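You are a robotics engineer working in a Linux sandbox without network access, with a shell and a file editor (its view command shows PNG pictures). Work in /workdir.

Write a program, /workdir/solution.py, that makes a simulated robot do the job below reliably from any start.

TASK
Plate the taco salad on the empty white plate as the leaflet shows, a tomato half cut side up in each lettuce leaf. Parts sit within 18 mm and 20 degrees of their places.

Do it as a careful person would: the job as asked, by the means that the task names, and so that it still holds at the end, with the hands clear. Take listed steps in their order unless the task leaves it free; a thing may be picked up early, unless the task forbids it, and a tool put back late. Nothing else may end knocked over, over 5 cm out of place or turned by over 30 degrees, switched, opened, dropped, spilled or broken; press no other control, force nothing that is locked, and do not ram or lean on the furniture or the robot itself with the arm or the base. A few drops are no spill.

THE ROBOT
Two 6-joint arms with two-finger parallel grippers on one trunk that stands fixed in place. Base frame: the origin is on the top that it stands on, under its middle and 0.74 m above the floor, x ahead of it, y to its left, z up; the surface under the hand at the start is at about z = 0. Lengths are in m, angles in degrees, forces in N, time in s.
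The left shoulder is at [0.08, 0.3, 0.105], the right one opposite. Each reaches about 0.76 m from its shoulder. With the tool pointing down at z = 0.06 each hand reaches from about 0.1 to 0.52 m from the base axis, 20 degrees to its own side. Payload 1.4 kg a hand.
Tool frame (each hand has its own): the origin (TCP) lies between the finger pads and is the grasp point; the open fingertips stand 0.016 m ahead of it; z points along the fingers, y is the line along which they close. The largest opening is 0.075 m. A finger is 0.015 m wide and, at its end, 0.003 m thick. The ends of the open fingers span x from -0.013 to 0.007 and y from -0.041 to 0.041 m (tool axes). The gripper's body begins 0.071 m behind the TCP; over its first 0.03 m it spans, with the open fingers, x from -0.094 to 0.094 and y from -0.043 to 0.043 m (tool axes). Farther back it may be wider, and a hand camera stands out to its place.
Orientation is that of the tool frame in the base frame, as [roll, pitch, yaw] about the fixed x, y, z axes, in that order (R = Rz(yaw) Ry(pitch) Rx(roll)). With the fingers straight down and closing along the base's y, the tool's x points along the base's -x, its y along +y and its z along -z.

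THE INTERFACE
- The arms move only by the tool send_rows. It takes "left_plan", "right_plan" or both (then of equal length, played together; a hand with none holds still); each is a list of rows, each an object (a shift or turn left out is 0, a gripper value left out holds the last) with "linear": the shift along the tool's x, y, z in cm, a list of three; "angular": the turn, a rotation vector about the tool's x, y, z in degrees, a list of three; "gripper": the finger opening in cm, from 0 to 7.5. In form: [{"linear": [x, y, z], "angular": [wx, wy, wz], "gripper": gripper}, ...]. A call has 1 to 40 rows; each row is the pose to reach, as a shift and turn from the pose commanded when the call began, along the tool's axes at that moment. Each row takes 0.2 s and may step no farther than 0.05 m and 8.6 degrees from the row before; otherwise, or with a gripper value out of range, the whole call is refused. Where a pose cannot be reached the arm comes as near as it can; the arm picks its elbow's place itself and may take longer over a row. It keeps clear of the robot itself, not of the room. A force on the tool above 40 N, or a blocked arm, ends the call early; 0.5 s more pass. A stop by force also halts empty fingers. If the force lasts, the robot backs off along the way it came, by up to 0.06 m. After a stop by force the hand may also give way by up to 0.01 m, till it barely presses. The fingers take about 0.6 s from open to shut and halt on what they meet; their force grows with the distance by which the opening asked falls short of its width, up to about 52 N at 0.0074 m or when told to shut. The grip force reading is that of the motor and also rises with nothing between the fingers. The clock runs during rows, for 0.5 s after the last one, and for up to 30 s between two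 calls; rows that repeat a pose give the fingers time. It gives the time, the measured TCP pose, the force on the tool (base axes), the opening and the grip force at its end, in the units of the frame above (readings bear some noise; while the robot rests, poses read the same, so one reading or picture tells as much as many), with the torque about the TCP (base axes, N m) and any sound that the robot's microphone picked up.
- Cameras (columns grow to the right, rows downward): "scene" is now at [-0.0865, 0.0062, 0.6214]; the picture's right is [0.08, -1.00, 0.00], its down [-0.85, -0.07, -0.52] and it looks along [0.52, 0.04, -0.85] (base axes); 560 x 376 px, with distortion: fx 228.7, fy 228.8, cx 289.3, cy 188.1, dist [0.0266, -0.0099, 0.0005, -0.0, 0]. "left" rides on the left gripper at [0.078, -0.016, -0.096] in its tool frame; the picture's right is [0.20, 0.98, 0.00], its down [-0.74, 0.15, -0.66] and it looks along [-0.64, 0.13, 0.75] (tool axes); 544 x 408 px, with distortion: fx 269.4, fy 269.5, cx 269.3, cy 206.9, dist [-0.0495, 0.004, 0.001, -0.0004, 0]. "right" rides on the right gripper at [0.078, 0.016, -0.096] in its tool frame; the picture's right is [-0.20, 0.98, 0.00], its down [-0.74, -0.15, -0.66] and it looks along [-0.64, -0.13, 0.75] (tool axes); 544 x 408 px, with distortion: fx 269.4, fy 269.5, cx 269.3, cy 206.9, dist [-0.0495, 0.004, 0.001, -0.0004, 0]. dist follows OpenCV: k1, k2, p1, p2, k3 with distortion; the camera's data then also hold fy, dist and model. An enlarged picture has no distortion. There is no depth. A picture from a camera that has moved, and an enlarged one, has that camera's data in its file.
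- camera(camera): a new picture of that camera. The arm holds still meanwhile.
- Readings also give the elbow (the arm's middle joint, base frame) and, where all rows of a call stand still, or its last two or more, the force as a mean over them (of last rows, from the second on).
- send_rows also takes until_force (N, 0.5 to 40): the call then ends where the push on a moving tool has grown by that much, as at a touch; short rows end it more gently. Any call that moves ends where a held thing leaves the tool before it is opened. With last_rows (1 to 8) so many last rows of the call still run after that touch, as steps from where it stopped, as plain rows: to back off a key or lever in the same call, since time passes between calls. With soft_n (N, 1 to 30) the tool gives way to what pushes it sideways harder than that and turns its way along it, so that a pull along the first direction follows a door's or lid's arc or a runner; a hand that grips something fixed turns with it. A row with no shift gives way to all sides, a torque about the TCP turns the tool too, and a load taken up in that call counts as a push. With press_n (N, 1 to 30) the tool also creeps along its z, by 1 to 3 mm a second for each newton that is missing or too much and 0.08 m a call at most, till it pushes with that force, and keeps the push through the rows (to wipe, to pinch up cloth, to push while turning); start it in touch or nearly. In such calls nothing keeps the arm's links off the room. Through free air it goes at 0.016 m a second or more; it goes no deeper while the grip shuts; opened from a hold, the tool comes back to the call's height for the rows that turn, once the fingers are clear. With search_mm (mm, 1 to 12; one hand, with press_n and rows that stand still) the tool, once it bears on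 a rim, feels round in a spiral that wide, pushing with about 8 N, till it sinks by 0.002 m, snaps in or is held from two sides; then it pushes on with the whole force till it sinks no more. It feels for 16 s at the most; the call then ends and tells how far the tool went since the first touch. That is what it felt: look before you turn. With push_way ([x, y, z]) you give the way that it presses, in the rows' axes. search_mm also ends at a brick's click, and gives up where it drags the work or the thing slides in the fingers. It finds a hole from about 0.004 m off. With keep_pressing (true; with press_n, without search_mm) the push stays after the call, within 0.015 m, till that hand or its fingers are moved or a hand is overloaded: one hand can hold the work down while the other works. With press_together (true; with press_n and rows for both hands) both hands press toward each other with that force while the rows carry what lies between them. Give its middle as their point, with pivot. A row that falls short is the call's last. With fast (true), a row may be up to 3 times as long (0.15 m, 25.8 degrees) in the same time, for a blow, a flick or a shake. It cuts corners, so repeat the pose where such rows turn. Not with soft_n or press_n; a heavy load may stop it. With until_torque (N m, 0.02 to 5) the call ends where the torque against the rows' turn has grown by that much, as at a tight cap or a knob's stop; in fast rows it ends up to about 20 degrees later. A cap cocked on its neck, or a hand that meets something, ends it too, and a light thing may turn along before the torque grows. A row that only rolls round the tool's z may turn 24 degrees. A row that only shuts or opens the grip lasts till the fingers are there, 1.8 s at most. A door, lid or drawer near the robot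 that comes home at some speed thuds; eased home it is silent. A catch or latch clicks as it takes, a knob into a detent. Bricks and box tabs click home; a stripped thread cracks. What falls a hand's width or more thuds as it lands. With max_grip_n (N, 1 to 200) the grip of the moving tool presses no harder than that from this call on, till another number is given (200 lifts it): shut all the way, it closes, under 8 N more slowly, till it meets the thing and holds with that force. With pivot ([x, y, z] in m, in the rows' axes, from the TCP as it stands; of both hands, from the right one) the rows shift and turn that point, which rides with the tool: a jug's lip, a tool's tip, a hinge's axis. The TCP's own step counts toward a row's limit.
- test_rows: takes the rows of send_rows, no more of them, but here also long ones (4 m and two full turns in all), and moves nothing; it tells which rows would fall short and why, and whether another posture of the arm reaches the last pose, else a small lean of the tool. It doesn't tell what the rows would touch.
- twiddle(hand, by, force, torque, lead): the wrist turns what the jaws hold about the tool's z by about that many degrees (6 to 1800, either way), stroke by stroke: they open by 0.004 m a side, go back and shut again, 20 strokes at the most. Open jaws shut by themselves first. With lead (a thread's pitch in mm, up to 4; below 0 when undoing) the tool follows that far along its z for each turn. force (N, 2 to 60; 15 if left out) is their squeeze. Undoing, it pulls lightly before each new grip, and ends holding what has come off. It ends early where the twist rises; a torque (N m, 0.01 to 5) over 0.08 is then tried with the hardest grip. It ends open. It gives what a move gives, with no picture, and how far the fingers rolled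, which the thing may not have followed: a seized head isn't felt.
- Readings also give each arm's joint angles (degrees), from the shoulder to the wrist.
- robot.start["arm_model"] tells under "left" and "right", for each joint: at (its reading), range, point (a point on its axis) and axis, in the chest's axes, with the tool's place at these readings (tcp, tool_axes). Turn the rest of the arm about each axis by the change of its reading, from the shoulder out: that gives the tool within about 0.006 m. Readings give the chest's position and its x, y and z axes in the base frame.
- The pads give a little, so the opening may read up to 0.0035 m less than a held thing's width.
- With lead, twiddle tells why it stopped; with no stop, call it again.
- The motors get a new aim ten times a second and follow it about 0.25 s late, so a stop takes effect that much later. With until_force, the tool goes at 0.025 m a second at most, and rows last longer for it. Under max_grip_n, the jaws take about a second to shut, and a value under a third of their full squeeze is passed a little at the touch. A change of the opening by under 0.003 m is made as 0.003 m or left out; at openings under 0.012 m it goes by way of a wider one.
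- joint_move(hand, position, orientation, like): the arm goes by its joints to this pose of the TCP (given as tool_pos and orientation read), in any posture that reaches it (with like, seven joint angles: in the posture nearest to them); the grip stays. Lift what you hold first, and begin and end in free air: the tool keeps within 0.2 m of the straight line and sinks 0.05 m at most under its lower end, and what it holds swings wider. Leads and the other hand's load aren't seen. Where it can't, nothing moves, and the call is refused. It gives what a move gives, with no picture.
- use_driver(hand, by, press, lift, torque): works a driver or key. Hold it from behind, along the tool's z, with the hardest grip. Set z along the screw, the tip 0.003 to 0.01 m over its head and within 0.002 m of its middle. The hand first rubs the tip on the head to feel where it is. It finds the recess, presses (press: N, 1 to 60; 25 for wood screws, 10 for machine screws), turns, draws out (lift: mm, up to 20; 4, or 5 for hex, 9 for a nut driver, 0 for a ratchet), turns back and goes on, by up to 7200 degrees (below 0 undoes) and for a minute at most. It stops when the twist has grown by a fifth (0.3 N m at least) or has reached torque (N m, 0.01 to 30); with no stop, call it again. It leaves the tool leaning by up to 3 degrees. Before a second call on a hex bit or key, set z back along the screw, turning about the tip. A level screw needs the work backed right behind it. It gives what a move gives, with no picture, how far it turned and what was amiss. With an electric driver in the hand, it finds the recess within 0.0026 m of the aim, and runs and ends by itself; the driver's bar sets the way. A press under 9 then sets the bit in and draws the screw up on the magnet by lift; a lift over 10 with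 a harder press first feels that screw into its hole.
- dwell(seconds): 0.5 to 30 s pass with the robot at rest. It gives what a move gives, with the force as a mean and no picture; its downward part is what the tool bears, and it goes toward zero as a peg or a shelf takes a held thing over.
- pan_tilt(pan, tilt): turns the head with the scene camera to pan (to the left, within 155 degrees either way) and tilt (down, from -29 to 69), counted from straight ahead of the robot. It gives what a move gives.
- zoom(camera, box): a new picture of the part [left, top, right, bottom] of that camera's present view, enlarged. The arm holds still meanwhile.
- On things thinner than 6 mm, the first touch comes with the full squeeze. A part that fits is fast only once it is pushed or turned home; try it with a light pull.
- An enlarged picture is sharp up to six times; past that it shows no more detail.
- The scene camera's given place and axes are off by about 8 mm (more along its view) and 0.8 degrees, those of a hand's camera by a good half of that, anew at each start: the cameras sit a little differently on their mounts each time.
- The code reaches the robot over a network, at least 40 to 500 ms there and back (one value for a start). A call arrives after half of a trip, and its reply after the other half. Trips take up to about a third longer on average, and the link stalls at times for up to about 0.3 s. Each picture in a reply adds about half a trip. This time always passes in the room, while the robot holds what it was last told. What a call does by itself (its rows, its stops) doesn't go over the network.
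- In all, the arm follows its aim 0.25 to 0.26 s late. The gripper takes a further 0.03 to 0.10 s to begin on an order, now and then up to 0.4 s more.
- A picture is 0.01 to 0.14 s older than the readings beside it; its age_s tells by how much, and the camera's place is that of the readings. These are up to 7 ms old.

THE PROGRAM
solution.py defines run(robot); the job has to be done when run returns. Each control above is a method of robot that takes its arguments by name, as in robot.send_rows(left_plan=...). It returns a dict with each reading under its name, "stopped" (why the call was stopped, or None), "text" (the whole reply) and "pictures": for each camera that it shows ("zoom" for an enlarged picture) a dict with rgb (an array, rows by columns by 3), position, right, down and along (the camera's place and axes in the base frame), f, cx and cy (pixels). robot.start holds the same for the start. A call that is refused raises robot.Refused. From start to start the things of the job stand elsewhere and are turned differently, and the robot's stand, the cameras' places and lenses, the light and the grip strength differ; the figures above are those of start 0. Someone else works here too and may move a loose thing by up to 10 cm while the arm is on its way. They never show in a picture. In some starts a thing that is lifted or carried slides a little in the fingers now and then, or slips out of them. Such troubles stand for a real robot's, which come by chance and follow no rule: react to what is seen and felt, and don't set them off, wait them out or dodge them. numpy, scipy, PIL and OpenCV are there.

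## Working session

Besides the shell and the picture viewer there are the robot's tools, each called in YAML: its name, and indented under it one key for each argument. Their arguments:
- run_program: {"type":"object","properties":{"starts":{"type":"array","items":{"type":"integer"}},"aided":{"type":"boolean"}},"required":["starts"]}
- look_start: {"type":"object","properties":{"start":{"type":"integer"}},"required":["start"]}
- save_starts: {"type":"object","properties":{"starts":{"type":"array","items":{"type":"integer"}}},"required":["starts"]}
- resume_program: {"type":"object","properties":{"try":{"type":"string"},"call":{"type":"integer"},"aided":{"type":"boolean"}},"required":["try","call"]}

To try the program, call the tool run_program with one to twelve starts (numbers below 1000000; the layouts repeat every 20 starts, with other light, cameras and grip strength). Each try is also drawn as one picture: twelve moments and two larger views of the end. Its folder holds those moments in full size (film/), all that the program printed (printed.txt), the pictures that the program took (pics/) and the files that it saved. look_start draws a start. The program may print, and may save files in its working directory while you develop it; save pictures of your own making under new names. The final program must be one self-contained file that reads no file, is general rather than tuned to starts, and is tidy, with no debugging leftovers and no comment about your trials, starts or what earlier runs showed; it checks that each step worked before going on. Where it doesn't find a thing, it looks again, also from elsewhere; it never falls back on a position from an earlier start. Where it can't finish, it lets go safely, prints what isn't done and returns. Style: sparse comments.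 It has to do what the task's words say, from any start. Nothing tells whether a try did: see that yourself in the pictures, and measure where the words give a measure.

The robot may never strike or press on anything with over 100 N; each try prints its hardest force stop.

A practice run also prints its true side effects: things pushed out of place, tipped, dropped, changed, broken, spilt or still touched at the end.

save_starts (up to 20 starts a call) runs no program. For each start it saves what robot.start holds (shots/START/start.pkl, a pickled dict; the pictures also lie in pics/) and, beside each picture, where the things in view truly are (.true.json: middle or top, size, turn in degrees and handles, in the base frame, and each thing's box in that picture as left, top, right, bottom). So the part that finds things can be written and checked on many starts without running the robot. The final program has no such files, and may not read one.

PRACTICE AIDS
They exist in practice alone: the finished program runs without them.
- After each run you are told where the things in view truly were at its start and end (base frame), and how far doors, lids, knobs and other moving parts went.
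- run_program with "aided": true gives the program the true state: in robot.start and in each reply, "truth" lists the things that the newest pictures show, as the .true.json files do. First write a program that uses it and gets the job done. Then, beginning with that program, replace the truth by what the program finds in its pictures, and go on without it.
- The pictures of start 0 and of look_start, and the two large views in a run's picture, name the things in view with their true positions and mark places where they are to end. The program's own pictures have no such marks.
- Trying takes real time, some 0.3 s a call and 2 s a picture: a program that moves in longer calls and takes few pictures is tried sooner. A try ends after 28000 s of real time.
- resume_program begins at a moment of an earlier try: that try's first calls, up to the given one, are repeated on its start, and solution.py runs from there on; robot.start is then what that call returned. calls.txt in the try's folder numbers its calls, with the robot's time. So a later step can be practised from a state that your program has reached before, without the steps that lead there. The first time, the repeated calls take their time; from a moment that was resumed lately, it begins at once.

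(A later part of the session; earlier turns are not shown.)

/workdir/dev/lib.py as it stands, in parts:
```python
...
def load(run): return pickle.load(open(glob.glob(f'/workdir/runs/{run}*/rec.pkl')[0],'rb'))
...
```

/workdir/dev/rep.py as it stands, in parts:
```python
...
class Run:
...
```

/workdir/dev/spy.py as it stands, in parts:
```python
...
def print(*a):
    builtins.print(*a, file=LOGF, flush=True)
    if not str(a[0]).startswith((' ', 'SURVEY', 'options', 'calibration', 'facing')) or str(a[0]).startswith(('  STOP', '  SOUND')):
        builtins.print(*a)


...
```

```bash
cd /workdir && cat dev/spy.py dev/rep.py dev/t_views.py dev/t_plan.py dev/lib.py dev/ed.py; ls runs; ls runs/012_start14 | head -30; head -c 7000 runs/012_start14/log.txt
```

```text
import pickle, time, atexit
VIEWS = []
import builtins
LOGF = open('log.txt', 'w')


def print(*a):
    builtins.print(*a, file=LOGF, flush=True)
    if not str(a[0]).startswith((' ', 'SURVEY', 'options', 'calibration', 'facing')) or str(a[0]).startswith(('  STOP', '  SOUND')):
        builtins.print(*a)


def score(things, facing):
    plate = np.array([t for t in things if t['name'] == 'serving plate'][0]['centre'])
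    out = []
    for step in STEPS:
        for kind, b in step:
            a = facing + (b or 0) * DEG
            spot = plate + (b is not None) * CIRCLE * heading(np.array(a))
            c = [t for t in things if KIND.get(t['name']) == kind]
            if not c:
                out.append(kind[:3] + '?')
                continue
            t = min(c, key=lambda t: np.linalg.norm((t['centre'] - spot)[:2]))
            turn = wrap(t['yaw'] - (a + FACING[kind]) / DEG, 180 if kind == 'leaf' else 360) if kind in FACING else None
            out.append(f"{kind[:3]}{np.linalg.norm((t['centre'] - spot)[:2]) * 1e3:.0f}" + (f"/{turn:.0f}" if turn is not None else '') + (f"t{t['tilt']}" if t.get('tilt', 0) > 3 else ''))
    return ' '.join(out)


def keep_view(label, view, part, before, arm):
    VIEWS.append(dict(label=label, view=dict(view.__dict__), kind=part.kind, T=part.T, before=before, tool=arm.tool, width=arm.width, side=arm.side, truth=TRUE['things'], n=TRUE['robot'].n))


np.set_printoptions(linewidth=200, suppress=True, precision=1, legacy='1.25')
VERB = 1
TRUE = {'things': [], 'robot': None, 'calls': []}
KIND = {'filled tortilla bowl': 'bowl', 'salsa pot': 'salsa', 'sour cream pot': 'sour cream', 'lettuce leaf': 'leaf', 'vine tomato half': 'tomato', 'lime wedge': 'lime'}


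def log(*a, level=1):
    if level <= VERB:
        print(*[np.round(x, 2) if isinstance(x, tuple) and x and isinstance(x[0], float) and 0 else ('(%.2f %.2f)' % x if isinstance(x, tuple) and x and isinstance(x[0], (float, np.floating)) else x) for x in a])


class Spy:
    def __init__(self, robot):
        self.r, self.start, self.Refused = robot, robot.start, robot.Refused
        self.n = 0
        TRUE['robot'] = self

    def __getattr__(self, name):
        def call(**k):
            reply = getattr(self.r, name)(**k)
            self.n += 1
            if reply.get('truth') and reply.get('pictures'):
                TRUE['things'] = reply['truth']
            if reply.get('stopped'):
                print('  STOP', self.n, reply['stopped'])
            for line in reply['text'].split('\n'):
                if 'sound' in line or 'heard' in line:
                    print('  SOUND', self.n, line)
            TRUE['calls'].append((name, k, {a: b for a, b in reply.items() if a != 'text'}))
            return reply
        return call


def truth_of(part):
    near = [t for t in TRUE['things'] if KIND.get(t['name']) == part.kind]
    if not near:
        return ''
    t = min(near, key=lambda t: np.linalg.norm(np.array(t['centre']) - part.T[:3, 3]))
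    return f"| err {(part.T[:3, 3] - t['centre']) * 1e3} yaw {wrap(yaw_of(part.T) / DEG - t['yaw'], 180):.0f} ttilt {t['tilt']} z {t['centre'][2]}"


def report(cook):
    t = cook.table
    out = []
    for place in cook.tries:
        p = cook.occupant(place, 2)
        if p:
            out.append(f"{place[0][:3]}{cook.fault(p, place)*10:.0f}/{p.verdict[0]*10:.0f}")
    TRUE.setdefault('parts', []).append((TRUE['robot'].n, t.plate, [(p.kind, p.T) for p in t.parts]))
    worst = max(t.parts, key=lambda p: p.verdict[0])
    print('SURVEY', TRUE['robot'].n, len(t.parts), t.missing() or '', 'worst', worst.kind, round(worst.verdict[0], 2), ' '.join(out))


def final(cook):
    atexit.unregister(final)
    pickle.dump(VIEWS, open('views.pkl', 'wb'))
    pickle.dump((dict(TRUE['robot'].start), TRUE['calls'], TRUE.get('parts'), cook.head.seat, cook.head.white, cook.table.leaflet, cook.table.facing, [(a.offsets, a.seat, a.white) for a in cook.arms]), open('calls.pkl', 'wb'))
    print('FINAL tries', {k: round(v, 1) for k, v in cook.tries.items() if v > 1.3}, 'cpu', round(time.process_time()))
    if TRUE['things'] and cook.table.facing is not None:
        cook.head.look()
        print('SCORE', score(TRUE['things'], round(cook.table.facing / (15 * DEG)) * 15 * DEG))
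from t_views import *
class Run:
    def __init__(s,name):
        s.dir=glob.glob(f'/workdir/runs/{name}*')[0]
        s.start,s.calls,s.parts,s.seat,s.white,s.leaflet,s.facing,arms=pickle.load(open(s.dir+'/calls.pkl','rb'))
        s.arms=[Arm(FakeRobot(s.start),side) for side in('left','right')]
        for a,c in zip(s.arms,arms): a.offsets,a.seat,a.white=c
    def head(s,n):
        """view of call n (1-based)"""
        full=[View(c[2]['pictures']['scene']) for c in s.calls[:n] if c[0]=='camera' and c[1]['camera']=='scene'][-1]
        v=View(list(s.calls[n-1][2]['pictures'].values())[0],s.white); v.T=full.given@s.seat@inv(full.given)@v.given; return v
    def survey(s,k):
        n,plate,parts=s.parts[k]; i=n
        while s.calls[i-1][0]=='zoom': i-=1
        return [s.head(j) for j in range(i,n+1)],plate,[Part(*p) for p in parts]
def overlay(v,parts,mask=None,k=1.5):
    im=cv2.resize(np.ascontiguousarray(v.rgb),None,fx=k,fy=k,interpolation=cv2.INTER_CUBIC)
    if mask is not None: cv2.drawContours(im,cv2.findContours(cv2.resize(mask.astype(np.uint8),None,fx=k,fy=k,interpolation=cv2.INTER_NEAREST),cv2.RETR_LIST,cv2.CHAIN_APPROX_NONE)[0],-1,(255,255,0),1)
    for p in parts: cv2.polylines(im,[cv2.convexHull(np.clip((v.project(p.points)+.5)*k,-5000,5000).astype(np.int32))],True,(255,0,255),1)
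    return im
from lib import *
def views(run):
    out=pickle.load(open(glob.glob(f'/workdir/runs/{run}*/views.pkl')[0],'rb'))
    for r in out:
        v=View.__new__(View); v.__dict__.update(r['view']); r['view']=v
    return out
def mask_of(M,k): return None if k=='bowl' else M.masks[OUTLINES[k] if k in OUTLINES else LIPS[k][0]]
def crop(v,kind,Ts,txt,mask=None,S=240):
    px=v.project(Part(kind,Ts[0]).points); c=px.mean(0); r=max(np.ptp(px,axis=0).max()*0.8,10); k=S/2/r
    A=np.array([[k,0,S/2-c[0]*k],[0,k,S/2-c[1]*k]])
    im=cv2.warpAffine(np.ascontiguousarray(v.rgb),A,(S,S)); im=(255*(im/255)**.75).astype(np.uint8)
    if mask is not None:
        m=cv2.warpAffine(mask.astype(np.uint8)*255,A,(S,S))>127
        cv2.drawContours(im,cv2.findContours(m.astype(np.uint8),cv2.RETR_LIST,cv2.CHAIN_APPROX_NONE)[0],-1,(255,255,0),1)
    for T,col in zip(Ts,[(255,0,255),(0,255,255)]):
        sh=RIM if kind=='bowl' else POT_LIPS[0] if kind in LIPS else SHAPES[kind]
        p=(v.project(apply(T,sh))@A[:,:2].T+A[:,2]).astype(np.int32)
        cv2.polylines(im,[p if kind=='bowl' else cv2.convexHull(p)],True,col,1)
    cv2.putText(im,txt,(2,12),0,.45,(255,255,255),1); return im
if __name__=='__main__':
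    V=views(sys.argv[1]); ims=[]
    for i,r in enumerate(V):
        if (r['label'] in sys.argv[2].split(',') or str(i) in sys.argv[2].split(',')) and (len(sys.argv)<4 or r['kind'][:4] in sys.argv[3]):
            M=Matcher(r['view'],r['T'][:3,3])
            ims.append(crop(r['view'],r['kind'],[r['T'],r['before']],f"{i} {r['label']} n{r['n']} {r['side'][0]}",mask_of(M,r['kind'])))
    sheet(ims[:24],6,(240,240))
from lib import *
import json,time,lib
def setup(s):
    T=json.load(open(glob.glob(f'../shots/{s}/pics/*scene*.true.json')[0])); T=T if isinstance(T,list) else T.get('things',T)
    st=pickle.load(open(f'../shots/{s}/start.pkl','rb')); c=Cook(FakeRobot(st)); t=c.table
    g=lambda n:[x for x in T if x['name']==n][0]
    t.plate=np.array(g('serving plate')['centre'])*[1,1,0]; L=g('plating leaflet')
    t.leaflet=pose(rot_z(np.radians(L['yaw']+90)),np.array(L['centre'])*[1,1,0])@pose(p=[-.095,0,0])
    for x in T:
        if x['name'] in KIND: t.parts.append(Part(KIND[x['name']],pose(rot_z(np.radians(x['yaw'])),x['centre'])))
    return c
lib.VERB=0
for s in map(int,sys.argv[1].split(',')):
    c=setup(s); out=[]; t0=time.time()
    for _ in range(24):
        pl=c.open_places()
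        if not pl: break
        ch=c.choose(pl)
        if ch is None: c.tries[pl[0]]=5; out.append('none'); continue
        place,part,arm,spot=ch; tg=c.target(place) if spot is None else spot
        cost,tool=c.planner.transfer(arm,part,tg,spot is not None)
        if tool is None: out.append('FAIL'+part.kind); c.tries[place]=5; continue
        grasp=inv(part.T)@tool; c2,end=c.planner.set_down(arm,part,grasp,tg,spot is not None)
        arm.width=HOLDS[part.kind][0]; r=c.planner.route(arm,part,tool,end)
        P=end@inv(grasp); room=c.planner.hand_room(end[None],arm.width+.007,part,tg)[0]
        out.append(f"{part.kind[:3]}{'' if spot is None else '~'}{arm.side[0].upper()}{cost:.0f}t{np.degrees(np.arccos(-tool[2,2])):.0f},{np.degrees(np.arccos(-end[2,2])):.0f}r{room*1e3:.0f}")
        part.T=resting(part.kind,pose(rot_z(yaw_of(P)),P[:3,3]),apply(tg,SHAPES[part.kind])[:,2].min())
    print(s,round(time.time()-t0),' '.join(out))
import pickle,glob,sys,os
for _f in sorted(glob.glob('/workdir/src/[a-y]_*.py')): exec(compile(open(_f).read(),_f,'exec'))
VERB=1
def log(*a,level=1):
    if level<=VERB: print(*a)
np.set_printoptions(linewidth=200,suppress=True,precision=1,legacy='1.25')
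def load(run): return pickle.load(open(glob.glob(f'/workdir/runs/{run}*/rec.pkl')[0],'rb'))
def sheet(ims,cols,size,name='/tmp/a.png'):
    ims=[cv2.resize(np.ascontiguousarray(i[...,::-1]),size,interpolation=cv2.INTER_AREA) for i in ims]
    while len(ims)%cols: ims.append(ims[0]*0)
    cv2.imwrite(name,np.vstack([np.hstack(ims[i:i+cols]) for i in range(0,len(ims),cols)]))
class FakeRobot:
    def __init__(s,st): s.start=st
RUNS=['006_start0']+['007_start%d'%s for s in (1,2,7,9,12,14,15,16,17)]
def loadr(run): return pickle.load(open(f'/workdir/runs/{run}/rec.pkl','rb'))
def white(rec,st,cam):
    r=[r for r in rec if r['cam']==cam and r['what'] in('all','calib')][0]
    v=View(r['pic']); m=v.cover(ring(0.08,0)+np.array(st['truth'][0]['centre']))&(v.rgb.max(2)>70)
    return np.median(v.rgb[m],0)
KIND={'filled tortilla bowl':'bowl','salsa pot':'salsa','sour cream pot':'sour cream','lettuce leaf':'leaf','vine tomato half':'tomato','lime wedge':'lime'}
def calibrated(run):
    """views with calibrated poses, truth shifted into the calibration's frame"""
    st,rec=loadr(run); seat,c=pickle.load(open(f'/tmp/cal_{run}.pkl','rb'))
    arms={s:Arm(FakeRobot(st),s) for s in c}; full=View(rec[0]['pic']); out=[]
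    for r in rec:
        v=View(r['pic'])
        if r['cam']=='scene': v.T=full.given@seat@inv(full.given)@v.given
        else:
            a=arms[r['cam']]; v.tool=a.true_pose(r['read'],c[a.side][0]); v.T=v.tool@c[a.side][1]@inv(r['read'])@v.given
        v.white=white(rec,st,r['cam']); r['view']=v
    return st,rec
def sub(f,*pairs):
    f='/workdir/'+f; s=open(f).read()
    for a,b in zip(pairs[::2],pairs[1::2]):
        assert a in s,(f,a[:60]); s=s.replace(a,b)
    open(f,'w').write(s)
def cut(f,a,b,new):
    f='/workdir/'+f; s=open(f).read(); i=s.index(a); j=s.index(b,i) if b else len(s); open(f,'w').write(s[:i]+new+s[j:])
002_start1
003_start0
004_start0
005_start0
005_start3
005_start6
006_start0
007_start1
007_start12
007_start14
007_start15
007_start16
007_start17
007_start2
007_start7
007_start9
008_start0
009_start1
010_start0
011_start0
011_start1
012_start1
012_start14
012_start7
calls.pkl
calls.txt
film
film.png
log.txt
pics
printed.txt
solution.py
views.pkl
  STOP 2 stopped in row 6 (right hand): the arm was blocked (forearm on something outside); the commanded pose is now the measured one
  STOP 35 stopped in row 18 (right hand): the arm was blocked; the commanded pose is now the measured one
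calibration [(array([ 0.3,  0.4, -0. ,  0.8,  2.6,  1.4]), array([-2.9, -1.6,  1.5])), (array([ 0.2,  0.6,  0. , -0. , -0.1, -3.7]), array([-3.5, -3. ,  0.3]))] 7.9886486730345805
facing -45.33346494441863 -45.8 plate [356.3 168.3   0. ]
  STOP 39 stopped in row 4 (right hand): the arm was blocked; the commanded pose is now the measured one
SURVEY 52 11  worst leaf 0.84 
options [(6.5, None, 'l', False), (1002.9, None, 'r', False)]
  hover bowl True (0.44 1.00) shift [-5.5  2.2  4.8] z 6.5 tilt 0 | err [-0.5  2.7 -0.5] yaw -0 ttilt 0 z 0.034
  shut 0.0041 19.3 tilt 20 opening 27
  in hand 0.48 [ 1.3 -1.1  1.4] [-2.1 -0.9 -0.8] 0.0041 | err [ 2.  -3.6 -3.5] yaw -2 ttilt 3 z 0.073
  rim 55 78 [ -7.7  -4.6 -11.4]
  set down 0.7 tilt 17 lean 0 off [0. 0. 0.]
  rim 86 86 [ 0.2  2.3 -0.2]
  put (0.36 1.00) [ 4.6 12.2  1.4] yaw 0 tilt 0 | err [-0.6  0.7  1.4] yaw 0 ttilt 0 z 0.033
  STOP 69 stopped in row 3 (right hand): the arm was blocked; the commanded pose is now the measured one
SURVEY 75 11  worst leaf 0.55 bow8/3
options [(0.5, None, 'l', False), (1.5, None, 'r', False)]
  hover bowl True (0.22 0.95) shift [-0.5  2.1  0.8] z 7.1 tilt 0 | err [-0.2  3.4  1.1] yaw -0 ttilt 0 z 0.033
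  shut 0.0046 11.4 tilt 10 opening 27
  in hand 0.24 [1.8 4.2 2.1] [-3.4 -1.1  2.3] 0.0043 | err [ 0.3  4.1 -0.6] yaw 1 ttilt 4 z 0.055
  rim 66 66 [-0.4 -0.7  0.3]
  set down 0.4 tilt 13 lean 0 off [0. 0. 0.]
  rim 82 81 [-0.4 -1.6  0.9]
  put (0.24 0.97) [ 0.2 -3.1  1.6] yaw -1 tilt 0 | err [-1.   1.4  1.6] yaw 1 ttilt 0 z 0.033
  STOP 92 stopped in row 3 (right hand): the arm was blocked (forearm on something outside); the commanded pose is now the measured one
SURVEY 98 11  worst leaf 0.56 bow2/3
options [(3.7, 68, 'l', False), (4.0, -68, 'r', False)]
  hover leaf True (0.72 1.00) shift [-2.2 -7.1  6.4] z 9.1 tilt 0 | err [-3.1 -3.8  1.6] yaw 1 ttilt 0 z 0.018
  shut 0.0418 8.3 tilt 8 opening 68
  in hand 0.44 [-1.3 -0.4 -0.7] [ 3.8  0.1 -0.8] 0.0418 | err [-2.8  2.7 -3.2] yaw 2 ttilt 2 z 0.084
  rim 45 45 [ 0.6 -1.7  0.9]
  set down 1.3 tilt 9 lean 6 off [ 3.2 -1.3  1.4]
  miss [ 2.5 -4.5 -2.8] [-1.4 -0.5 -3.1] then [-0.7 -0.5 -1.1]
  rim 59 59 [ 0.9 -0.5  0.9]
  put (0.45 1.00) [ 3.1 -1.3  0.8] yaw -2 tilt 0 | err [-2.   1.   0.3] yaw -0 ttilt 0 z 0.017
  STOP 116 stopped in row 4 (right hand): the arm was blocked; the commanded pose is now the measured one
SURVEY 121 11  worst bowl 0.42 bow2/4 lea2/3
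options [(4.8, -68, 'l', False), (4.8, -68, 'r', False)]
  hover leaf True (0.66 1.00) shift [ 3.4 -6.4  2.7] z 10.1 tilt 0 | err [-1.8 -3.8  2.6] yaw 0 ttilt 0 z 0.018
  shut 0.0435 3.4 tilt 10 opening 68
  in hand 0.33 [-3.2 -1.5 -1.9] [ 1.7 -2.3 -0.3] 0.0435 | err [ 1.4 -0.1 -1.7] yaw 0 ttilt 6 z 0.048
  rim 54 58 [-1.2  1.5  0.6]
  set down 1.7 tilt 9 lean 6 off [-1.4 -3.2  1.4]
  rim 72 71 [0.2 1.9 0.9]
  put (0.63 1.00) [-5.3 -3.8  2.1] yaw 0 tilt 0 | err [-3.4  0.9  1.6] yaw 1 ttilt 0 z 0.017
SURVEY 143 11  worst bowl 0.42 bow2/4 lea2/3 lea3/4
options [(5.4, 0, 'l', False), (6.6, 0, 'r', False)]
  hover leaf True (0.72 1.00) shift [ 0.1 -8.6  2.2] z 9.6 tilt 0 | err [-3.4 -5.4  2.1] yaw 0 ttilt 0 z 0.018
  shut 0.0412 21.2 tilt 10 opening 61
  in hand 0.67 [-3.1  0.1 -2. ] [1.6 0.3 0.8] 0.0394 | err [-4.7  0.8 -0.8] yaw 0 ttilt 14 z 0.051
  rim 50 50 [ 2.5 -1.4  0.1]
  set down 5.3 tilt 7 lean 12 off [ 2.5 -2.5  3.4]
  rim 57 57 [ 1.9  0.4 -0. ]
  put (0.55 1.00) [ 1.2 -1.  -1. ] yaw 1 tilt 0 | err [-2.9 -0.5 -1.5] yaw 1 ttilt 0 z 0.017
SURVEY 164 11  worst leaf 0.64 bow1/4 lea1/6 lea2/3 lea3/4
options [(2.2, -68, 'l', False), (2.6, -68, 'r', False)]
  hover tomato True (0.19 1.00) shift [ 5.2 -5.7  0.7] z 8.1 tilt 18 | err [ 1.1 -2.5  1.6] yaw -33 ttilt 0 z 0.015
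  miss [-2.1 -3.6 -6.9] [-2.6 -2.3  3.1] then [-2.1 -1.9  2.7]
  shut 0.029 2.6 tilt 9 opening 53
  in hand 0.78 [-4.8 -3.3 -2.4] [-0.1  0.7 -0. ] 0.029 | err [-5.3 -6.  -2.7] yaw -32 ttilt 13 z 0.048
  rim 45 42 [1.8 2.5 0.1]
  set down 1.2 tilt 10 lean 0 off [0. 0. 0.]
  rim 62 62 [2.6 3.  0.3]
  put (0.23 1.00) [-0.2  1.8 -0.7] yaw -1 tilt 0 | err [-3.  -1.3 -1.4] yaw -32 ttilt 11 z 0.018
SURVEY 186 11  worst leaf 0.65 bow1/4 lea1/7 lea2/4 lea3/4 tom2/3
options [(3.6, 0, 'l', False), (4.3, 68, 'l', False)]
  hover tomato True (0.18 1.00) shift [ -7.  -12.2  10.5] z 10.8 tilt 9 | err [-10.9  -9.1  10.2] yaw -60 ttilt 16 z 0.009
the hand did not get to the tomato; looking again
SURVEY 198 11  worst leaf 0.65 bow1/4 lea1/7 lea2/3 lea3/4 tom2/3
options [(3.6, 0, 'l', False), (4.3, 68, 'l', False)]
  hover tomato True (0.50 1.00) shift [  0.6 -16.5   3. ] z 3.8 tilt 0 | err [ -3.4 -13.3   3.2] yaw -53 ttilt 16 z 0.009
the hand did not get to the tomato; looking again
SURVEY 209 11  worst leaf 0.65 bow1/4 lea1/6 lea2/3 lea3/4 tom2/3
options [(3.6, 0, 'l', False), (4.3, 68, 'l', False)]
  hover tomato False (0.94 0.00) shift [0. 0. 0.] z 0.9 tilt 0 | err [-3.8  3.2  0.2] yaw -49 ttilt 16 z 0.009
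the tomato is not where it was; looking again
SURVEY 217 11  worst leaf 0.66 bow1/4 lea1/7 lea2/3 lea3/4 tom2/3
options [(3.9, 0, 'l', False), (4.4, 0, 'r', False)]
  hover tomato True (0.56 1.00) shift [ 4.9 -6.8  2.2] z 2.1 tilt 24 | err [ 1.  -3.7  1.9] yaw -38 ttilt 16 z 0.009
the hand did not get to the tomato; looking again
  lost leaf [316.1  81.1  16.9] (4.09 1.00)
  lost tomato [317.1  84.2  17.3] (3.01 1.00)
  lost bowl [354.4 166.5  32.6] (1.58 1.00)
  lost leaf [421.2 102.7  16.3] (3.10 1.00)
  lost leaf [443.  201.   17.3] (2.04 1.00)
  lost salsa [403.2 374.6  18.5] (3.85 1.00)
SURVEY 239 5 ['bowl', 'salsa', 'leaf', 'tomato'] worst lime 0.41 
options []
  lost salsa [785.5 406.   22.1] (1.56 1.00)
SURVEY 255 11  worst leaf 0.65 bow1/4 lea1/6 lea2/3 lea3/4 tom2/3
options [(4.8, 0, 'r', False), (5.2, 0, 'l', False)]
  hover tomato True (0.13 1.00) shift [ 7.7 -4.9  0.9] z 1.2 tilt 23 | err [ 3.7 -1.8  0.9] yaw -37 ttilt 16 z 0.009
the hand did not get to the tomato; looking again
SURVEY 267 11  worst leaf 0.65 bow1/4 lea1/6 lea2/3 lea2/4 tom2/3
options [(5.0, 0, 'l', False), (5.3, 0, 'r', False)]
  hover tomato False (0.52 0.03) shift [0. 0. 0.] z 0.8 tilt 0 | err [-3.9  3.2  0.2] yaw -58 ttilt 16 z 0.009
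the tomato is not where it was; looking again
SURVEY 275 11  worst leaf 0.65 bow1/4 lea1/6 lea2/4 lea3/4 tom2/3
options [(5.2, 0, 'r', False), (5.6, 0, 'l', False)]
  hover tomato True (0.10 1.00) shift [ 1.3 -5.3  1.1] z 2.5 tilt 35 | err [-4.4 -1.3  1.6] yaw 17 ttilt 38 z 0.01
  shut 0.0287 3.7 tilt 13 opening 53
  in hand 0.47 [ 0.5 -1.5  0.3] [-0.1  0.5 -0. ] 0.0287 | err [-6.2  0.9 -0. ] yaw 22 ttilt 19 z 0.049
  rim 46 46 [3.4 2.7 2.2]
  set down 1.7 tilt 12 lean 14 off [0. 0. 0.]
  miss [-1.9 -0.1 -4.1] [0.5 0.9 3.6] then [1.1 1.  1.9]
  rim 54 53 [2.6 3.  2.5]
  put (0.07 1.00)
```

```bash
cd /workdir && cat runs/012_start14/calls.txt | sed -n '1,4p;186,200p;217,226p;285,300p' | cut -c1-330; ls shots/14/pics; python - <<'E'
import json,glob
for s in range(20):
    T=json.load(open(glob.glob(f'/workdir/shots/{s}/pics/*scene*.true.json')[0])); T=T if isinstance(T,list) else T.get('things',T)
    print(s,' '.join(f"{t['name'].split()[0][:4]}{t['name'].split()[-1][:2]}({t['centre'][0]*100:.0f},{t['centre'][1]*100:.0f})" for t in T))
E
```

```text
1 3.7 s send_rows
2 5.6 s send_rows
3 7.1 s pan_tilt
4 7.4 s camera
186 342.9 s zoom
187 352.2 s send_rows
188 352.6 s zoom
189 354.7 s send_rows
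190 355.8 s send_rows
191 357.1 s send_rows
192 359.2 s send_rows
193 367.9 s send_rows
194 368.2 s camera
195 368.8 s zoom
196 370.1 s zoom
197 371.0 s zoom
198 371.6 s zoom
199 377.9 s send_rows
200 378.4 s zoom
217 413.2 s zoom
218 420.8 s send_rows
219 421.1 s zoom
220 423.4 s send_rows
221 424.9 s send_rows
222 426.2 s send_rows
223 428.3 s send_rows
224 430.4 s send_rows
225 430.8 s camera
226 431.4 s zoom
285 531.3 s send_rows
286 533.0 s send_rows
287 534.6 s send_rows
288 535.9 s send_rows
289 538.0 s send_rows
290 539.5 s send_rows
291 539.8 s camera
292 544.1 s send_rows
293 544.5 s camera
294 545.1 s zoom
295 546.3 s zoom
296 547.2 s zoom
297 555.5 s send_rows
298 555.9 s zoom
299 558.1 s send_rows
300 559.9 s send_rows
000_left.json
000_left.png
000_left.true.json
000_right.json
000_right.png
000_right.true.json
000_scene.json
000_scene.png
000_scene.true.json
0 servpl(36,-0) fillbo(44,35) salspo(31,28) sourpo(17,24) lettle(24,-22) vineha(49,-39) lettle(30,-22) vineha(41,-35) lettle(43,-24) vineha(27,-42) limewe(31,-36) limewe(26,-36) prepbo(35,29) prepbo(35,-30) checto(37,54) platle(62,0)
1 servpl(36,0) fillbo(42,37) salspo(21,30) sourpo(30,26) lettle(20,-22) vineha(46,-40) lettle(35,-24) vineha(40,-38) lettle(49,-32) vineha(36,-32) limewe(31,-36) limewe(26,-36) prepbo(35,28) prepbo(35,-30) checto(37,54) platle(63,-0)
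2 servpl(32,1) fillbo(48,36) salspo(26,32) sourpo(26,24) lettle(27,-24) vineha(46,-42) lettle(35,-24) vineha(40,-38) lettle(46,-24) vineha(47,-34) limewe(17,-24) limewe(26,-36) prepbo(38,29) prepbo(35,-30) checto(37,54) platle(63,0)
3 servpl(34,11) fillbo(44,36) salspo(31,37) sourpo(21,33) lettle(25,-15) vineha(47,-24) lettle(35,-14) vineha(26,-29) lettle(44,-11) vineha(37,-31) limewe(31,-26) limewe(18,-9) prepbo(35,38) prepbo(35,-20) platle(62,10) checto(37,64)
4 servpl(36,10) fillbo(40,42) salspo(18,33) sourpo(27,41) lettle(21,-11) vineha(38,-26) lettle(32,-16) vineha(29,-32) lettle(48,-20) vineha(47,-30) limewe(31,-26) limewe(26,-26) prepbo(38,36) prepbo(35,-20) platle(62,10) checto(37,64)
5 servpl(30,10) fillbo(44,37) salspo(32,32) sourpo(21,35) lettle(26,-14) vineha(46,-26) lettle(35,-25) vineha(34,-32) lettle(48,-20) vineha(46,-32) limewe(17,-13) limewe(26,-26) prepbo(35,38) prepbo(35,-20) platle(63,9) checto(37,64)
6 servpl(36,15) fillbo(43,49) salspo(19,36) sourpo(16,43) lettle(22,-6) vineha(36,-25) lettle(27,-13) vineha(48,-24) lettle(44,-5) vineha(46,-17) limewe(31,-20) limewe(26,-20) prepbo(37,44) prepbo(35,-14) platle(62,14) checto(37,68)
7 servpl(34,6) fillbo(44,40) salspo(17,35) sourpo(25,30) lettle(20,-17) vineha(49,-36) lettle(31,-18) vineha(38,-33) lettle(47,-24) vineha(37,-27) limewe(31,-30) limewe(26,-30) prepbo(36,33) prepbo(35,-24) checto(37,58) platle(63,4)
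8 servpl(36,10) fillbo(44,36) salspo(32,32) lettle(27,-14) vineha(26,-32) lettle(35,-14) vineha(31,-32) lettle(47,-12) vineha(47,-27) limewe(31,-26) limewe(26,-26) prepbo(37,40) prepbo(35,-20) platle(63,9) checto(37,64)
9 servpl(35,11) fillbo(39,36) salspo(20,31) lettle(21,-11) vineha(46,-26) lettle(32,-11) vineha(48,-31) lettle(46,-15) vineha(37,-31) limewe(31,-26) limewe(26,-26) prepbo(35,38) prepbo(35,-20) platle(63,8) checto(37,64)
10 servpl(36,10) fillbo(40,46) salspo(28,34) sourpo(20,33) lettle(27,-14) vineha(49,-31) lettle(35,-14) vineha(40,-22) lettle(44,-11) vineha(35,-32) limewe(31,-26) limewe(17,-8) prepbo(35,40) prepbo(35,-20) platle(62,10) checto(37,64)
11 servpl(30,0) fillbo(34,38) salspo(20,30) sourpo(26,24) lettle(16,-20) vineha(39,-37) lettle(26,-24) vineha(49,-26) lettle(47,-40) vineha(40,-26) limewe(31,-36) limewe(26,-36) prepbo(36,28) prepbo(35,-30) checto(37,54) platle(62,0)
12 servpl(34,1) fillbo(49,34) salspo(31,32) sourpo(30,23) lettle(24,-22) vineha(48,-38) lettle(35,-24) vineha(40,-42) lettle(46,-21) vineha(34,-42) limewe(31,-36) limewe(26,-36) prepbo(35,28) prepbo(35,-30) checto(37,54) platle(62,0)
13 servpl(29,15) fillbo(44,45) salspo(20,36) sourpo(26,37) lettle(17,-8) vineha(41,-19) lettle(30,-9) vineha(40,-25) lettle(33,-27) vineha(32,-18) limewe(26,-20) limewe(21,-20) prepbo(30,42) prepbo(30,-14) platle(56,12) checto(32,68)
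14 servpl(39,11) fillbo(66,35) salspo(41,38) sourpo(54,29) lettle(17,4) vineha(4,-14) lettle(19,-9) vineha(20,-28) lettle(30,-14) vineha(17,-13) limewe(11,-12) limewe(7,-8) prepbo(61,29) prepbo(18,-10) platle(58,-9) checto(78,47)
15 servpl(36,10) fillbo(41,34) salspo(28,41) lettle(20,-13) vineha(44,-22) lettle(31,-11) vineha(43,-32) lettle(46,-15) vineha(36,-22) limewe(31,-26) limewe(26,-26) prepbo(35,38) prepbo(35,-20) platle(62,10) checto(37,64)
16 servpl(34,0) fillbo(46,32) salspo(17,22) sourpo(21,32) lettle(27,-24) vineha(27,-42) lettle(36,-24) vineha(37,-39) lettle(48,-34) vineha(46,-19) limewe(31,-35) limewe(18,-25) prepbo(35,28) prepbo(35,-30) checto(37,54) platle(63,-7)
17 servpl(35,10) fillbo(42,48) salspo(17,31) sourpo(25,31) lettle(24,-9) vineha(36,-29) lettle(35,-14) vineha(48,-27) lettle(45,-14) vineha(42,-27) limewe(31,-26) limewe(26,-26) prepbo(35,38) prepbo(35,-20) platle(61,10) checto(37,64)
18 servpl(32,10) fillbo(36,48) sourpo(28,32) lettle(21,-12) vineha(47,-25) lettle(35,-14) vineha(43,-26) lettle(46,-12) vineha(36,-22) limewe(31,-26) limewe(26,-26) prepbo(35,40) prepbo(35,-20) platle(63,11) checto(37,64)
19 servpl(27,0) fillbo(37,35) salspo(25,30) sourpo(24,21) lettle(20,-28) vineha(38,-33) lettle(30,-24) vineha(40,-39) lettle(38,-24) vineha(31,-40) limewe(26,-36) limewe(21,-36) prepbo(30,28) prepbo(30,-30) checto(32,54) platle(55,-1)
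```

View /workdir/runs/012_start14/film.png

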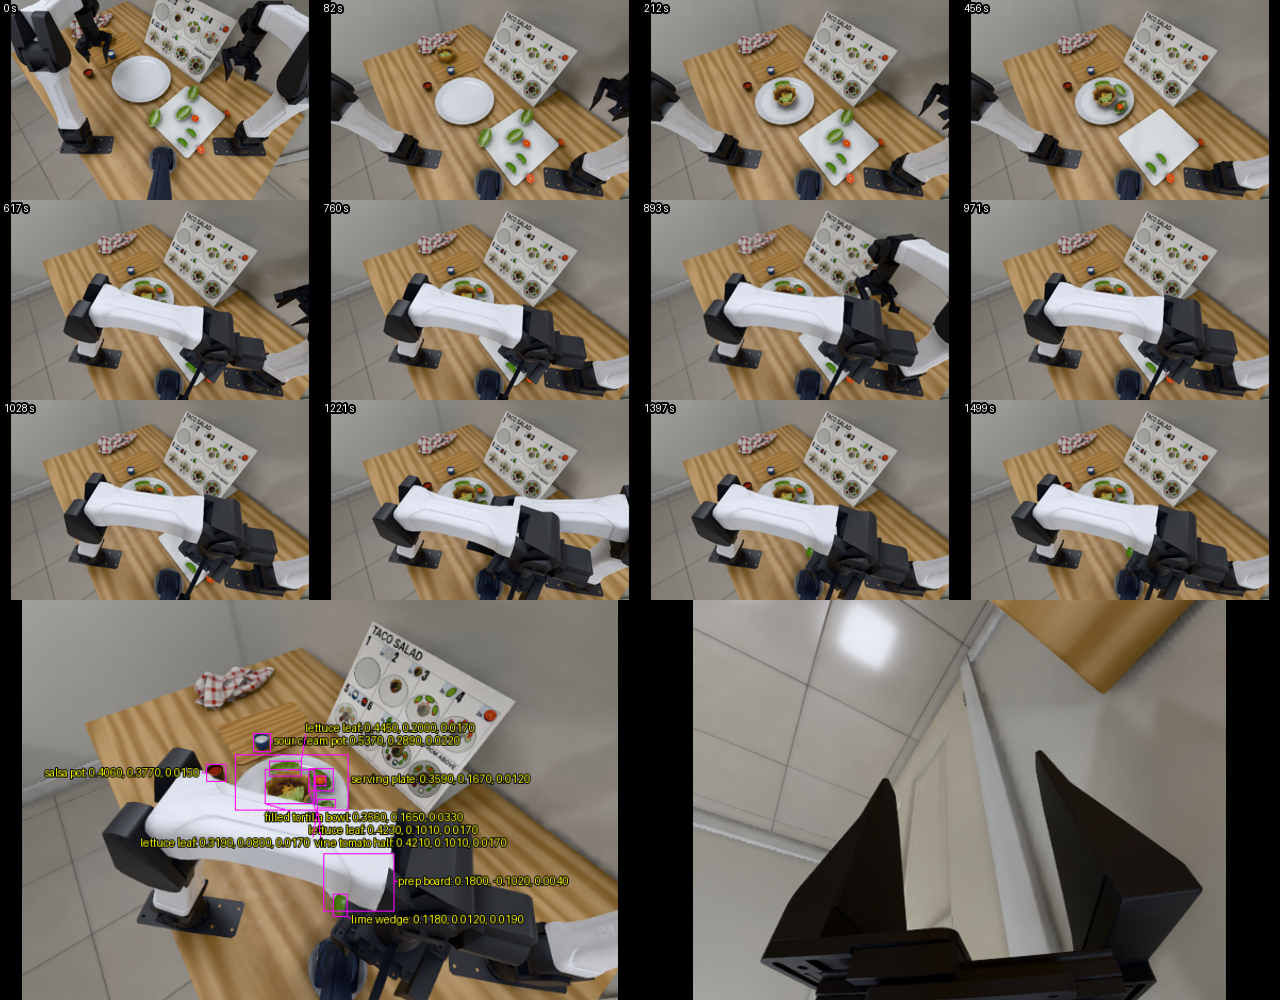

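```bash
cd /workdir && tail -c +7000 runs/012_start14/log.txt | head -c 5000; cat runs/012_start14/printed.txt | tail -30 | cut -c1-400
```

```text
) [-1.2  0.3 -0.3] yaw -79 tilt 0 | err [-0.8  2.1  0.1] yaw 18 ttilt 0 z 0.017
  STOP 292 stopped in row 16 (right hand): the force on the tool passed its limit at 59 N (the readings are from after the stop); the commanded pose is now the measured one
SURVEY 296 11  worst leaf 0.77 bow1/4 lea1/8 lea2/3 lea3/4 tom1/4 tom2/3
options [(6.5, 68, 'l', False), (20.1, 68, 'r', False)]
  hover tomato True (0.35 1.00) shift [ -3.7 -15.9   4.6] z 5.6 tilt 0 | err [ -7.7 -12.6   5. ] yaw -69 ttilt 16 z 0.009
the hand did not get to the tomato; looking again
  STOP 304 stopped in row 3 (right hand): the arm was blocked; the commanded pose is now the measured one
  lost leaf [316.1  81.1  16.8] (1.36 1.00)
  lost tomato [317.1  84.1  17.4] (1.62 1.00)
SURVEY 319 9 ['leaf', 'tomato'] worst lime 1.35 bow1/7 lea1/8 lea2/3 tom1/4
options []
  STOP 325 stopped in row 3 (right hand): the arm was blocked; the commanded pose is now the measured one
  STOP 326 stopped in row 3 (right hand): the arm was blocked; the commanded pose is now the measured one
SURVEY 330 11  worst leaf 0.72 bow1/4 lea1/7 lea2/3 lea3/4 tom1/3 tom2/3
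options [(6.5, 68, 'l', False), (20.1, 68, 'r', False)]
  hover tomato True (0.32 1.00) shift [ -0.6 -11.6   5.6] z 6.5 tilt 0 | err [-4.6 -8.3  5.8] yaw -47 ttilt 16 z 0.009
  hover tomato True (0.34 1.00) shift [ 5.4 -2.4 -0.1] z 6.2 tilt 19 | err [  0.8 -10.7   5.7] yaw -55 ttilt 16 z 0.009
the hand did not get to the tomato; looking again
  STOP 341 stopped in row 3 (right hand): the arm was blocked (forearm on something outside); the commanded pose is now the measured one
  lost leaf [316.2  81.1  16.7] (3.32 1.00)
  lost tomato [317.1  84.1  17.3] (3.01 1.00)
  lost tomato [  44.8 -155.7   14.7] (2.05 1.00)
  lost lime [ 107.1 -113.5   19.1] (6.04 1.00)
  lost salsa [403.2 374.6  18.4] (2.28 1.00)
SURVEY 356 6 ['salsa', 'leaf', 'lime', 'tomato'] worst lime 1.18 bow1/9 lea1/7 lea3/3 tom1/3
options []
  STOP 364 stopped in row 3 (right hand): the arm was blocked; the commanded pose is now the measured one
  STOP 366 stopped in row 3 (right hand): the arm was blocked; the commanded pose is now the measured one
  lost leaf [309.5  72.8  17. ] (3.39 1.00)
  lost tomato [326.9  83.8  14.6] (3.01 1.00)
  lost tomato [  42.7 -157.4   14.3] (2.05 1.00)
  lost lime [ 113.  -127.9   20. ] (6.04 1.00)
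SURVEY 381 6 ['salsa', 'leaf', 'lime', 'tomato'] worst lime 0.98 bow1/9 lea1/7 lea3/3 tom1/4
options []
  STOP 385 stopped in row 3 (right hand): the arm was blocked; the commanded pose is now the measured one
  lost tomato [325.3  82.9  15.2] (3.01 1.00)
  lost tomato [  43.4 -156.6   15.9] (1.51 1.00)
SURVEY 402 6 ['salsa', 'leaf', 'lime', 'tomato'] worst lime 1.0 bow1/9 lea1/7 lea3/3 tom1/3
options []
  lost tomato [324.9  83.2  15.1] (3.01 1.00)
  lost tomato [  43.6 -156.7   15.5] (2.03 1.00)
SURVEY 421 6 ['salsa', 'leaf', 'lime', 'tomato'] worst lime 0.98 bow6/7 lea1/7 lea3/3 tom1/3
options []
  lost leaf [310.1  72.5  16.7] (3.42 1.00)
  lost tomato [320.8  81.7  17.8] (3.01 1.00)
  lost tomato [  44.4 -157.    14.7] (2.02 1.00)
SURVEY 440 6 ['salsa', 'leaf', 'lime', 'tomato'] worst lime 0.96 bow6/7 lea1/7 lea3/3 tom1/3
options []
  lost leaf [309.9  71.6  17.1] (3.42 1.00)
  lost tomato [319.7  81.5  18.2] (3.01 1.00)
  lost tomato [  42.5 -157.5   14.1] (1.44 1.00)
SURVEY 461 6 ['salsa', 'leaf', 'lime', 'tomato'] worst lime 0.94 bow6/7 lea1/7 lea3/3 tom1/3
options [(3.9, -156, 'l', False), (1002.3, -156, 'r', False)]
  hover sour cream None (0.13 1.00) shift [0. 0. 0.] z 3.7 tilt 0 | err [ 1.5 -0.4 -3.3] yaw -85 ttilt 0 z 0.022
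the sour cream is not where it was; looking again
SURVEY 479 6 ['salsa', 'leaf', 'lime', 'tomato'] worst bowl 0.75 bow6/7 lea1/7 lea3/3 tom1/3
options [(3.9, -156, 'l', False), (1002.3, -156, 'r', False)]
  hover sour cream None (0.11 1.00) shift [0. 0. 0.] z 3.8 tilt 0 | err [ 1.4 -0.4 -3.2] yaw 86 ttilt 0 z 0.022
the sour cream is not where it was; looking again
SURVEY 497 6 ['salsa', 'leaf', 'lime', 'tomato'] worst bowl 0.74 bow6/7 lea1/6 lea3/3 tom1/4
options [(3.8, -156, 'l', False), (1002.3, -156, 'r', False)]
  hover sour cream None (0.12 1.00) shift [0. 0. 0.] z 3.8 tilt 0 | err [ 1.4 -0.4 -3.2] yaw -87 ttilt 0 z 0.022
the sour cream is not where it was; looking again
SURVEY 515 6 ['salsa', 'leaf', 'lime', 'tomato'] worst bowl 0.74 bow6/7 lea1/7 lea3/3 tom1/3
options [(3.9, -156, 'l', False), (1002.3, -156, 'r', False)]
  hover sour cream None (0.12 1.00) shift [0. 0. 0.] z 3.8 tilt 0 | err [ 1.4 -0.4 -3.2] yaw -83 ttilt 0 z 0.022
the sour cream is not where it was; looking again
SURVEY 533 6 ['salsa', 'leaf', 'lime', 'tomato'] worst bowl 0.76 bow6/8 lea1/7 lea3/3 tom1/3
options [(4.7, -156, 'l', False), (1002.3, -156, 'r', False)]
  hover sour cream None (0.13 1.00) shift [0. 0. 0.] z 3.8 tilt 0 | err [ 1.4 -0.4 -3.2] yaw -73 ttilt 0 z 0.022
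the sour cream is not where it was; looking again
SURVEY 551 7 ['salsa', 'leaf', 'lime', 'tomato'] worst bowl 0.98 bow6/10 lea1/7 lea3/the sour cream is not where it was; looking again
the sour cream is not where it was; looking again
the sour cream is not where it was; looking again
the sour cream is not where it was; looking again
the sour cream is not where it was; looking again
  STOP 642 stopped in row 6 (right hand): the arm was blocked; the commanded pose is now the measured one
  STOP 688 stopped in row 5 (right hand): the arm was blocked; the commanded pose is now the measured one
the sour cream is not where it was; looking again
the sour cream is not where it was; looking again
the sour cream is not where it was; looking again
the sour cream is not where it was; looking again
the sour cream is not where it was; looking again
  STOP 824 stopped in row 5 (right hand): the arm was blocked (forearm on something outside); the commanded pose is now the measured one
  STOP 870 stopped in row 5 (right hand): the arm was blocked; the commanded pose is now the measured one
  STOP 878 stopped in row 8 (right hand): the arm was blocked; the commanded pose is now the measured one
  STOP 880 stopped in row 3 (right hand): the arm was blocked; the commanded pose is now the measured one
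  STOP 921 stopped in row 8 (right hand): the arm was blocked; the commanded pose is now the measured one
  STOP 923 stopped in row 3 (right hand): the arm was blocked; the commanded pose is now the measured one
  STOP 939 stopped in row 14 (right hand): the arm was blocked (hand on the other arm); the commanded pose is now the measured one
the arm was stopped with the lime
the arm was stopped with the lime; looking again
  STOP 985 stopped in row 18 (right hand): the arm was blocked; the commanded pose is now the measured one
  STOP 987 stopped in row 3 (right hand): the arm was blocked; the commanded pose is now the measured one
  STOP 1058 stopped in row 5 (right hand): the arm was blocked; the commanded pose is now the measured one
  STOP 1096 stopped in row 5 (right hand): the arm was blocked; the commanded pose is now the measured one
  STOP 1136 stopped in row 5 (right hand): the arm was blocked; the commanded pose is now the measured one
  STOP 1174 stopped in row 6 (right hand): the arm was blocked (forearm on something outside); the commanded pose is now the measured one
Not done: leaf at -68 degrees, tomato at 68 degrees, tomato at -68 degrees, sour cream at -156 degrees, salsa at 156 degrees, lime at 115 degrees, lime at -115 degrees
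FINAL tries {('bowl', None): 6.0, ('leaf', 68): 5.0, ('leaf', -68): 5.0, ('tomato', 0): 5.8, ('tomato', 68): 6.0, ('tomato', -68): 5.0, ('sour cream', -156): 5.2, ('salsa', 156): 6, ('lime', 115): 6, ('lime', -115): 6.2} cpu 265
SCORE bow4/-1 lea2/1 lea3/-2 lea5/-2 tom3 tom104 tom5t10 sou278 sal148 lim363/14 lim199/-116
```

```bash
cd /workdir/dev && python - <<'E'
from rep import *
R=Run('012_start14')
np.set_printoptions(precision=0)
for n in list(range(187,194))+list(range(218,225))+list(range(256,263))+list(range(276,312)):
    name,k,r=R.calls[n-1]
    if name!='send_rows': continue
    side='left' if 'left_plan' in k else 'right'
    print(n,side[0],len(k[side+'_plan']),np.array(r[side+'_tool_pos'])*1e3,np.array(r[side+'_orientation']),np.array(r[side+'_joint angles']),r['stopped'] and r['stopped'][:60], np.array(r[side+'_contact_force']))
print(R.start['arm_model']['left'])
E
```

```text
187 l 40 [ 88.  33. 123.] [179.   3.  -6.] [ 92.  -2.   0. 107.  75.  87. -94.] None [ 1.  0. -1.]
189 l 13 [ 87.  32. 123.] [179.   3.  -6.] [ 92.  -2.   0. 107.  75.  87. -94.] None [ 1. -1. -1.]
190 l 13 [ 86.  32. 122.] [179.   3.  -6.] [ 92.  -2.   0. 107.  74.  87. -94.] None [ 0.  0. -1.]
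191 l 1 [ 87.  32. 122.] [179.   3.  -6.] [ 92.  -2.   0. 107.  74.  87. -94.] None [ 1. -1. -0.]
192 l 6 [ 87.  32. 170.] [176.   2.  -6.] [ 92.  -4.   0.  98.  83.  87. -94.] None [-1. -1.  0.]
193 l 39 [ 66. 582. 161.] [-178.    2.  -92.] [-90.  10.   0.  85.  83.  88.  -2.] None [-1. -2. -1.]
218 l 29 [  32. -146.   90.] [-179.   -3. -159.] [ 87.  35.   0.  67.  76.  87. 108.] None [ 0. -0.  0.]
220 l 4 [  32. -153.   76.] [ 177.   -0. -162.] [ 88.  42.   0.  58.  82.  89. 106.] None [ 1.  6. -1.]
221 l 4 [  33. -157.   59.] [ 176.    0. -163.] [ 88.  45.   0.  57.  82.  89. 105.] None [ 0. -1. -0.]
222 l 1 [  34. -156.   59.] [ 176.    0. -163.] [ 88.  46.   0.  56.  82.  89. 104.] None [1. 2. 1.]
223 l 6 [  33. -158.  104.] [-178.   -1. -164.] [ 88.  40.   0.  56.  82.  89. 104.] None [ 0. -0. -1.]
224 l 26 [ 53.  20. 128.] [-179.   -1. -162.] [ 82.  -2.   0. 106.  75.  90. 100.] None [-0. -2.  2.]
256 r 24 [  38. -142.   80.] [-170.    2. -139.] [ 93. -12.   0. 126.  73.  97.  53.] None [1. 1. 2.]
258 r 5 [  40. -152.   65.] [-178.    8. -135.] [ 94. -24.   0. 136.  64.  98.  49.] None [0. 1. 1.]
259 r 4 [  40. -152.   44.] [ 178.   12. -134.] [ 94. -29.   0. 144.  56.  98.  47.] None [0. 0. 1.]
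260 r 5 [  40. -149.   36.] [ 178.   12. -134.] [ 94. -28.   0. 145.  54.  98.  47.] None [-1. -1.  1.]
261 r 1 [  40. -150.   35.] [ 178.   12. -134.] [ 94. -28.   0. 145.  54.  98.  47.] None [-0.  1.  1.]
262 r 6 [  37. -156.   83.] [ 178.   12. -134.] [ 95. -31.   0. 136.  66.  98.  48.] None [ 0.  1. -2.]
276 r 12 [ 199. -278.   84.] [-177.  -13.   75.] [-25. -28.   0. 138.  75.  78.  79.] None [ 0. -1.  1.]
278 r 4 [ 202. -292.   63.] [-180.  -13.   86.] [-28. -23.   0. 140.  68.  78.  66.] None [-0.  0.  1.]
279 r 4 [ 203. -288.   45.] [-180.  -13.   86.] [-26. -22.   0. 144.  63.  78.  67.] None [-0. -0.  0.]
280 r 5 [ 201. -283.   24.] [-180.  -13.   86.] [-24. -21.   0. 148.  58.  78.  69.] None [ 0. -0.  1.]
281 r 1 [ 201. -282.   24.] [-180.  -13.   86.] [-24. -21.   0. 148.  58.  78.  69.] None [-1.  1.  1.]
282 r 19 [423. 104.  68.] [168.   5. 128.] [45. 61.  0. 26. 82. 96. 97.] None [-3. -5. -0.]
284 r 3 [420. 103.  66.] [169.   6. 128.] [46. 61.  0. 26. 83. 97. 97.] None [ 3.  4. -0.]
285 r 3 [419. 102.  45.] [170.   6. 128.] [46. 58.  0. 37. 76. 97. 97.] None [1. 2. 1.]
286 r 4 [422. 103.  39.] [169.   6. 128.] [46. 58.  0. 39. 74. 97. 97.] None [0. 1. 0.]
287 r 3 [422. 103.  37.] [169.   6. 128.] [46. 57.  0. 40. 72. 97. 97.] None [-4. -3. -0.]
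288 r 1 [421. 103.  37.] [169.   6. 128.] [46. 57.  0. 40. 73. 97. 97.] None [-1. -1. -0.]
289 r 6 [414. 102.  83.] [168.   5. 128.] [46. 56.  0. 32. 81. 97. 97.] None [2. 3. 0.]
290 r 3 [413. 101. 108.] [166.   5. 128.] [46. 54.  0. 30. 83. 97. 97.] None [3. 4. 2.]
292 r 23 [ 304. -389.  143.] [178.   8. 108.] [-25.  -3.   0. 102.  73.  94.  47.] stopped in row 16 (right hand): the force on the tool passed [ 2. -1.  0.]
297 l 34 [  35. -144.   88.] [-168.   12.   72.] [ 89.  44.   0.  52.  76.  75. -19.] None [0. 1. 1.]
299 l 4 [  40. -154.   72.] [-168.   12.   76.] [ 89.  46.   0.  53.  73.  75. -16.] None [-0.  4. -1.]
300 l 4 [  37. -156.   58.] [-168.   12.   76.] [ 89.  46.   0.  56.  70.  75. -15.] None [ 2. -4.  1.]
301 l 1 [  37. -156.   56.] [-168.   12.   76.] [ 89.  46.   0.  56.  69.  75. -15.] None [0. 1. 0.]
302 l 6 [  41. -152.   93.] [-168.   12.   76.] [ 88.  46.   0.  47.  79.  75. -16.] None [-0.  2. -1.]
303 l 34 [  41. -153.   94.] [-168.   12.   76.] [ 88.  47.   0.  46.  79.  75. -16.] None [ 0.  2. -1.]
304 r 10 [ 298. -390.  144.] [178.   7. 108.] [-26.  -3.   0. 102.  74.  93.  46.] stopped in row 3 (right hand): the arm was blocked; the comm [-0.  1.  1.]
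{'at': [0.35, 25.82, 0.0, 73.64, 81.63, 89.75, 0.37], 'range': [[-148.0, 173.0], [-88.0, 118.0], [0.0, 0.0], [2.0, 175.0], [-88.0, 88.0], [2.0, 178.0], [-118.0, 118.0]], 'point': [[0.06, 0.3, -0.0409], [0.08, 0.2999, 0.0], [0.08, 0.2999, 0.0], [0.195, 0.2991, 0.2377], [0.4465, 0.2976, 0.2566], [0.4846, 0.2974, 0.1819], [0.4444, 0.2975, 0.1473]], 'axis': [[0.0, 0.0, -1.0], [0.0062, 1.0, 0.0], [0.0, 0.0, 0.0], [0.0062, 1.0, 0.0], [0.0062, 1.0, 0.0], [0.9998, -0.0062, -0.019], [0.0191, 0.0042, 0.9998]], 'slides': [False, False, False, False, False, False, False], 'tcp': [0.3979, 0.2969, 0.0172], 'tool_axes': [[-0.9998, -0.0003, 0.0191], [-0.0004, 1.0, -0.0042], [-0.0191, -0.0042, -0.9998]]}
```

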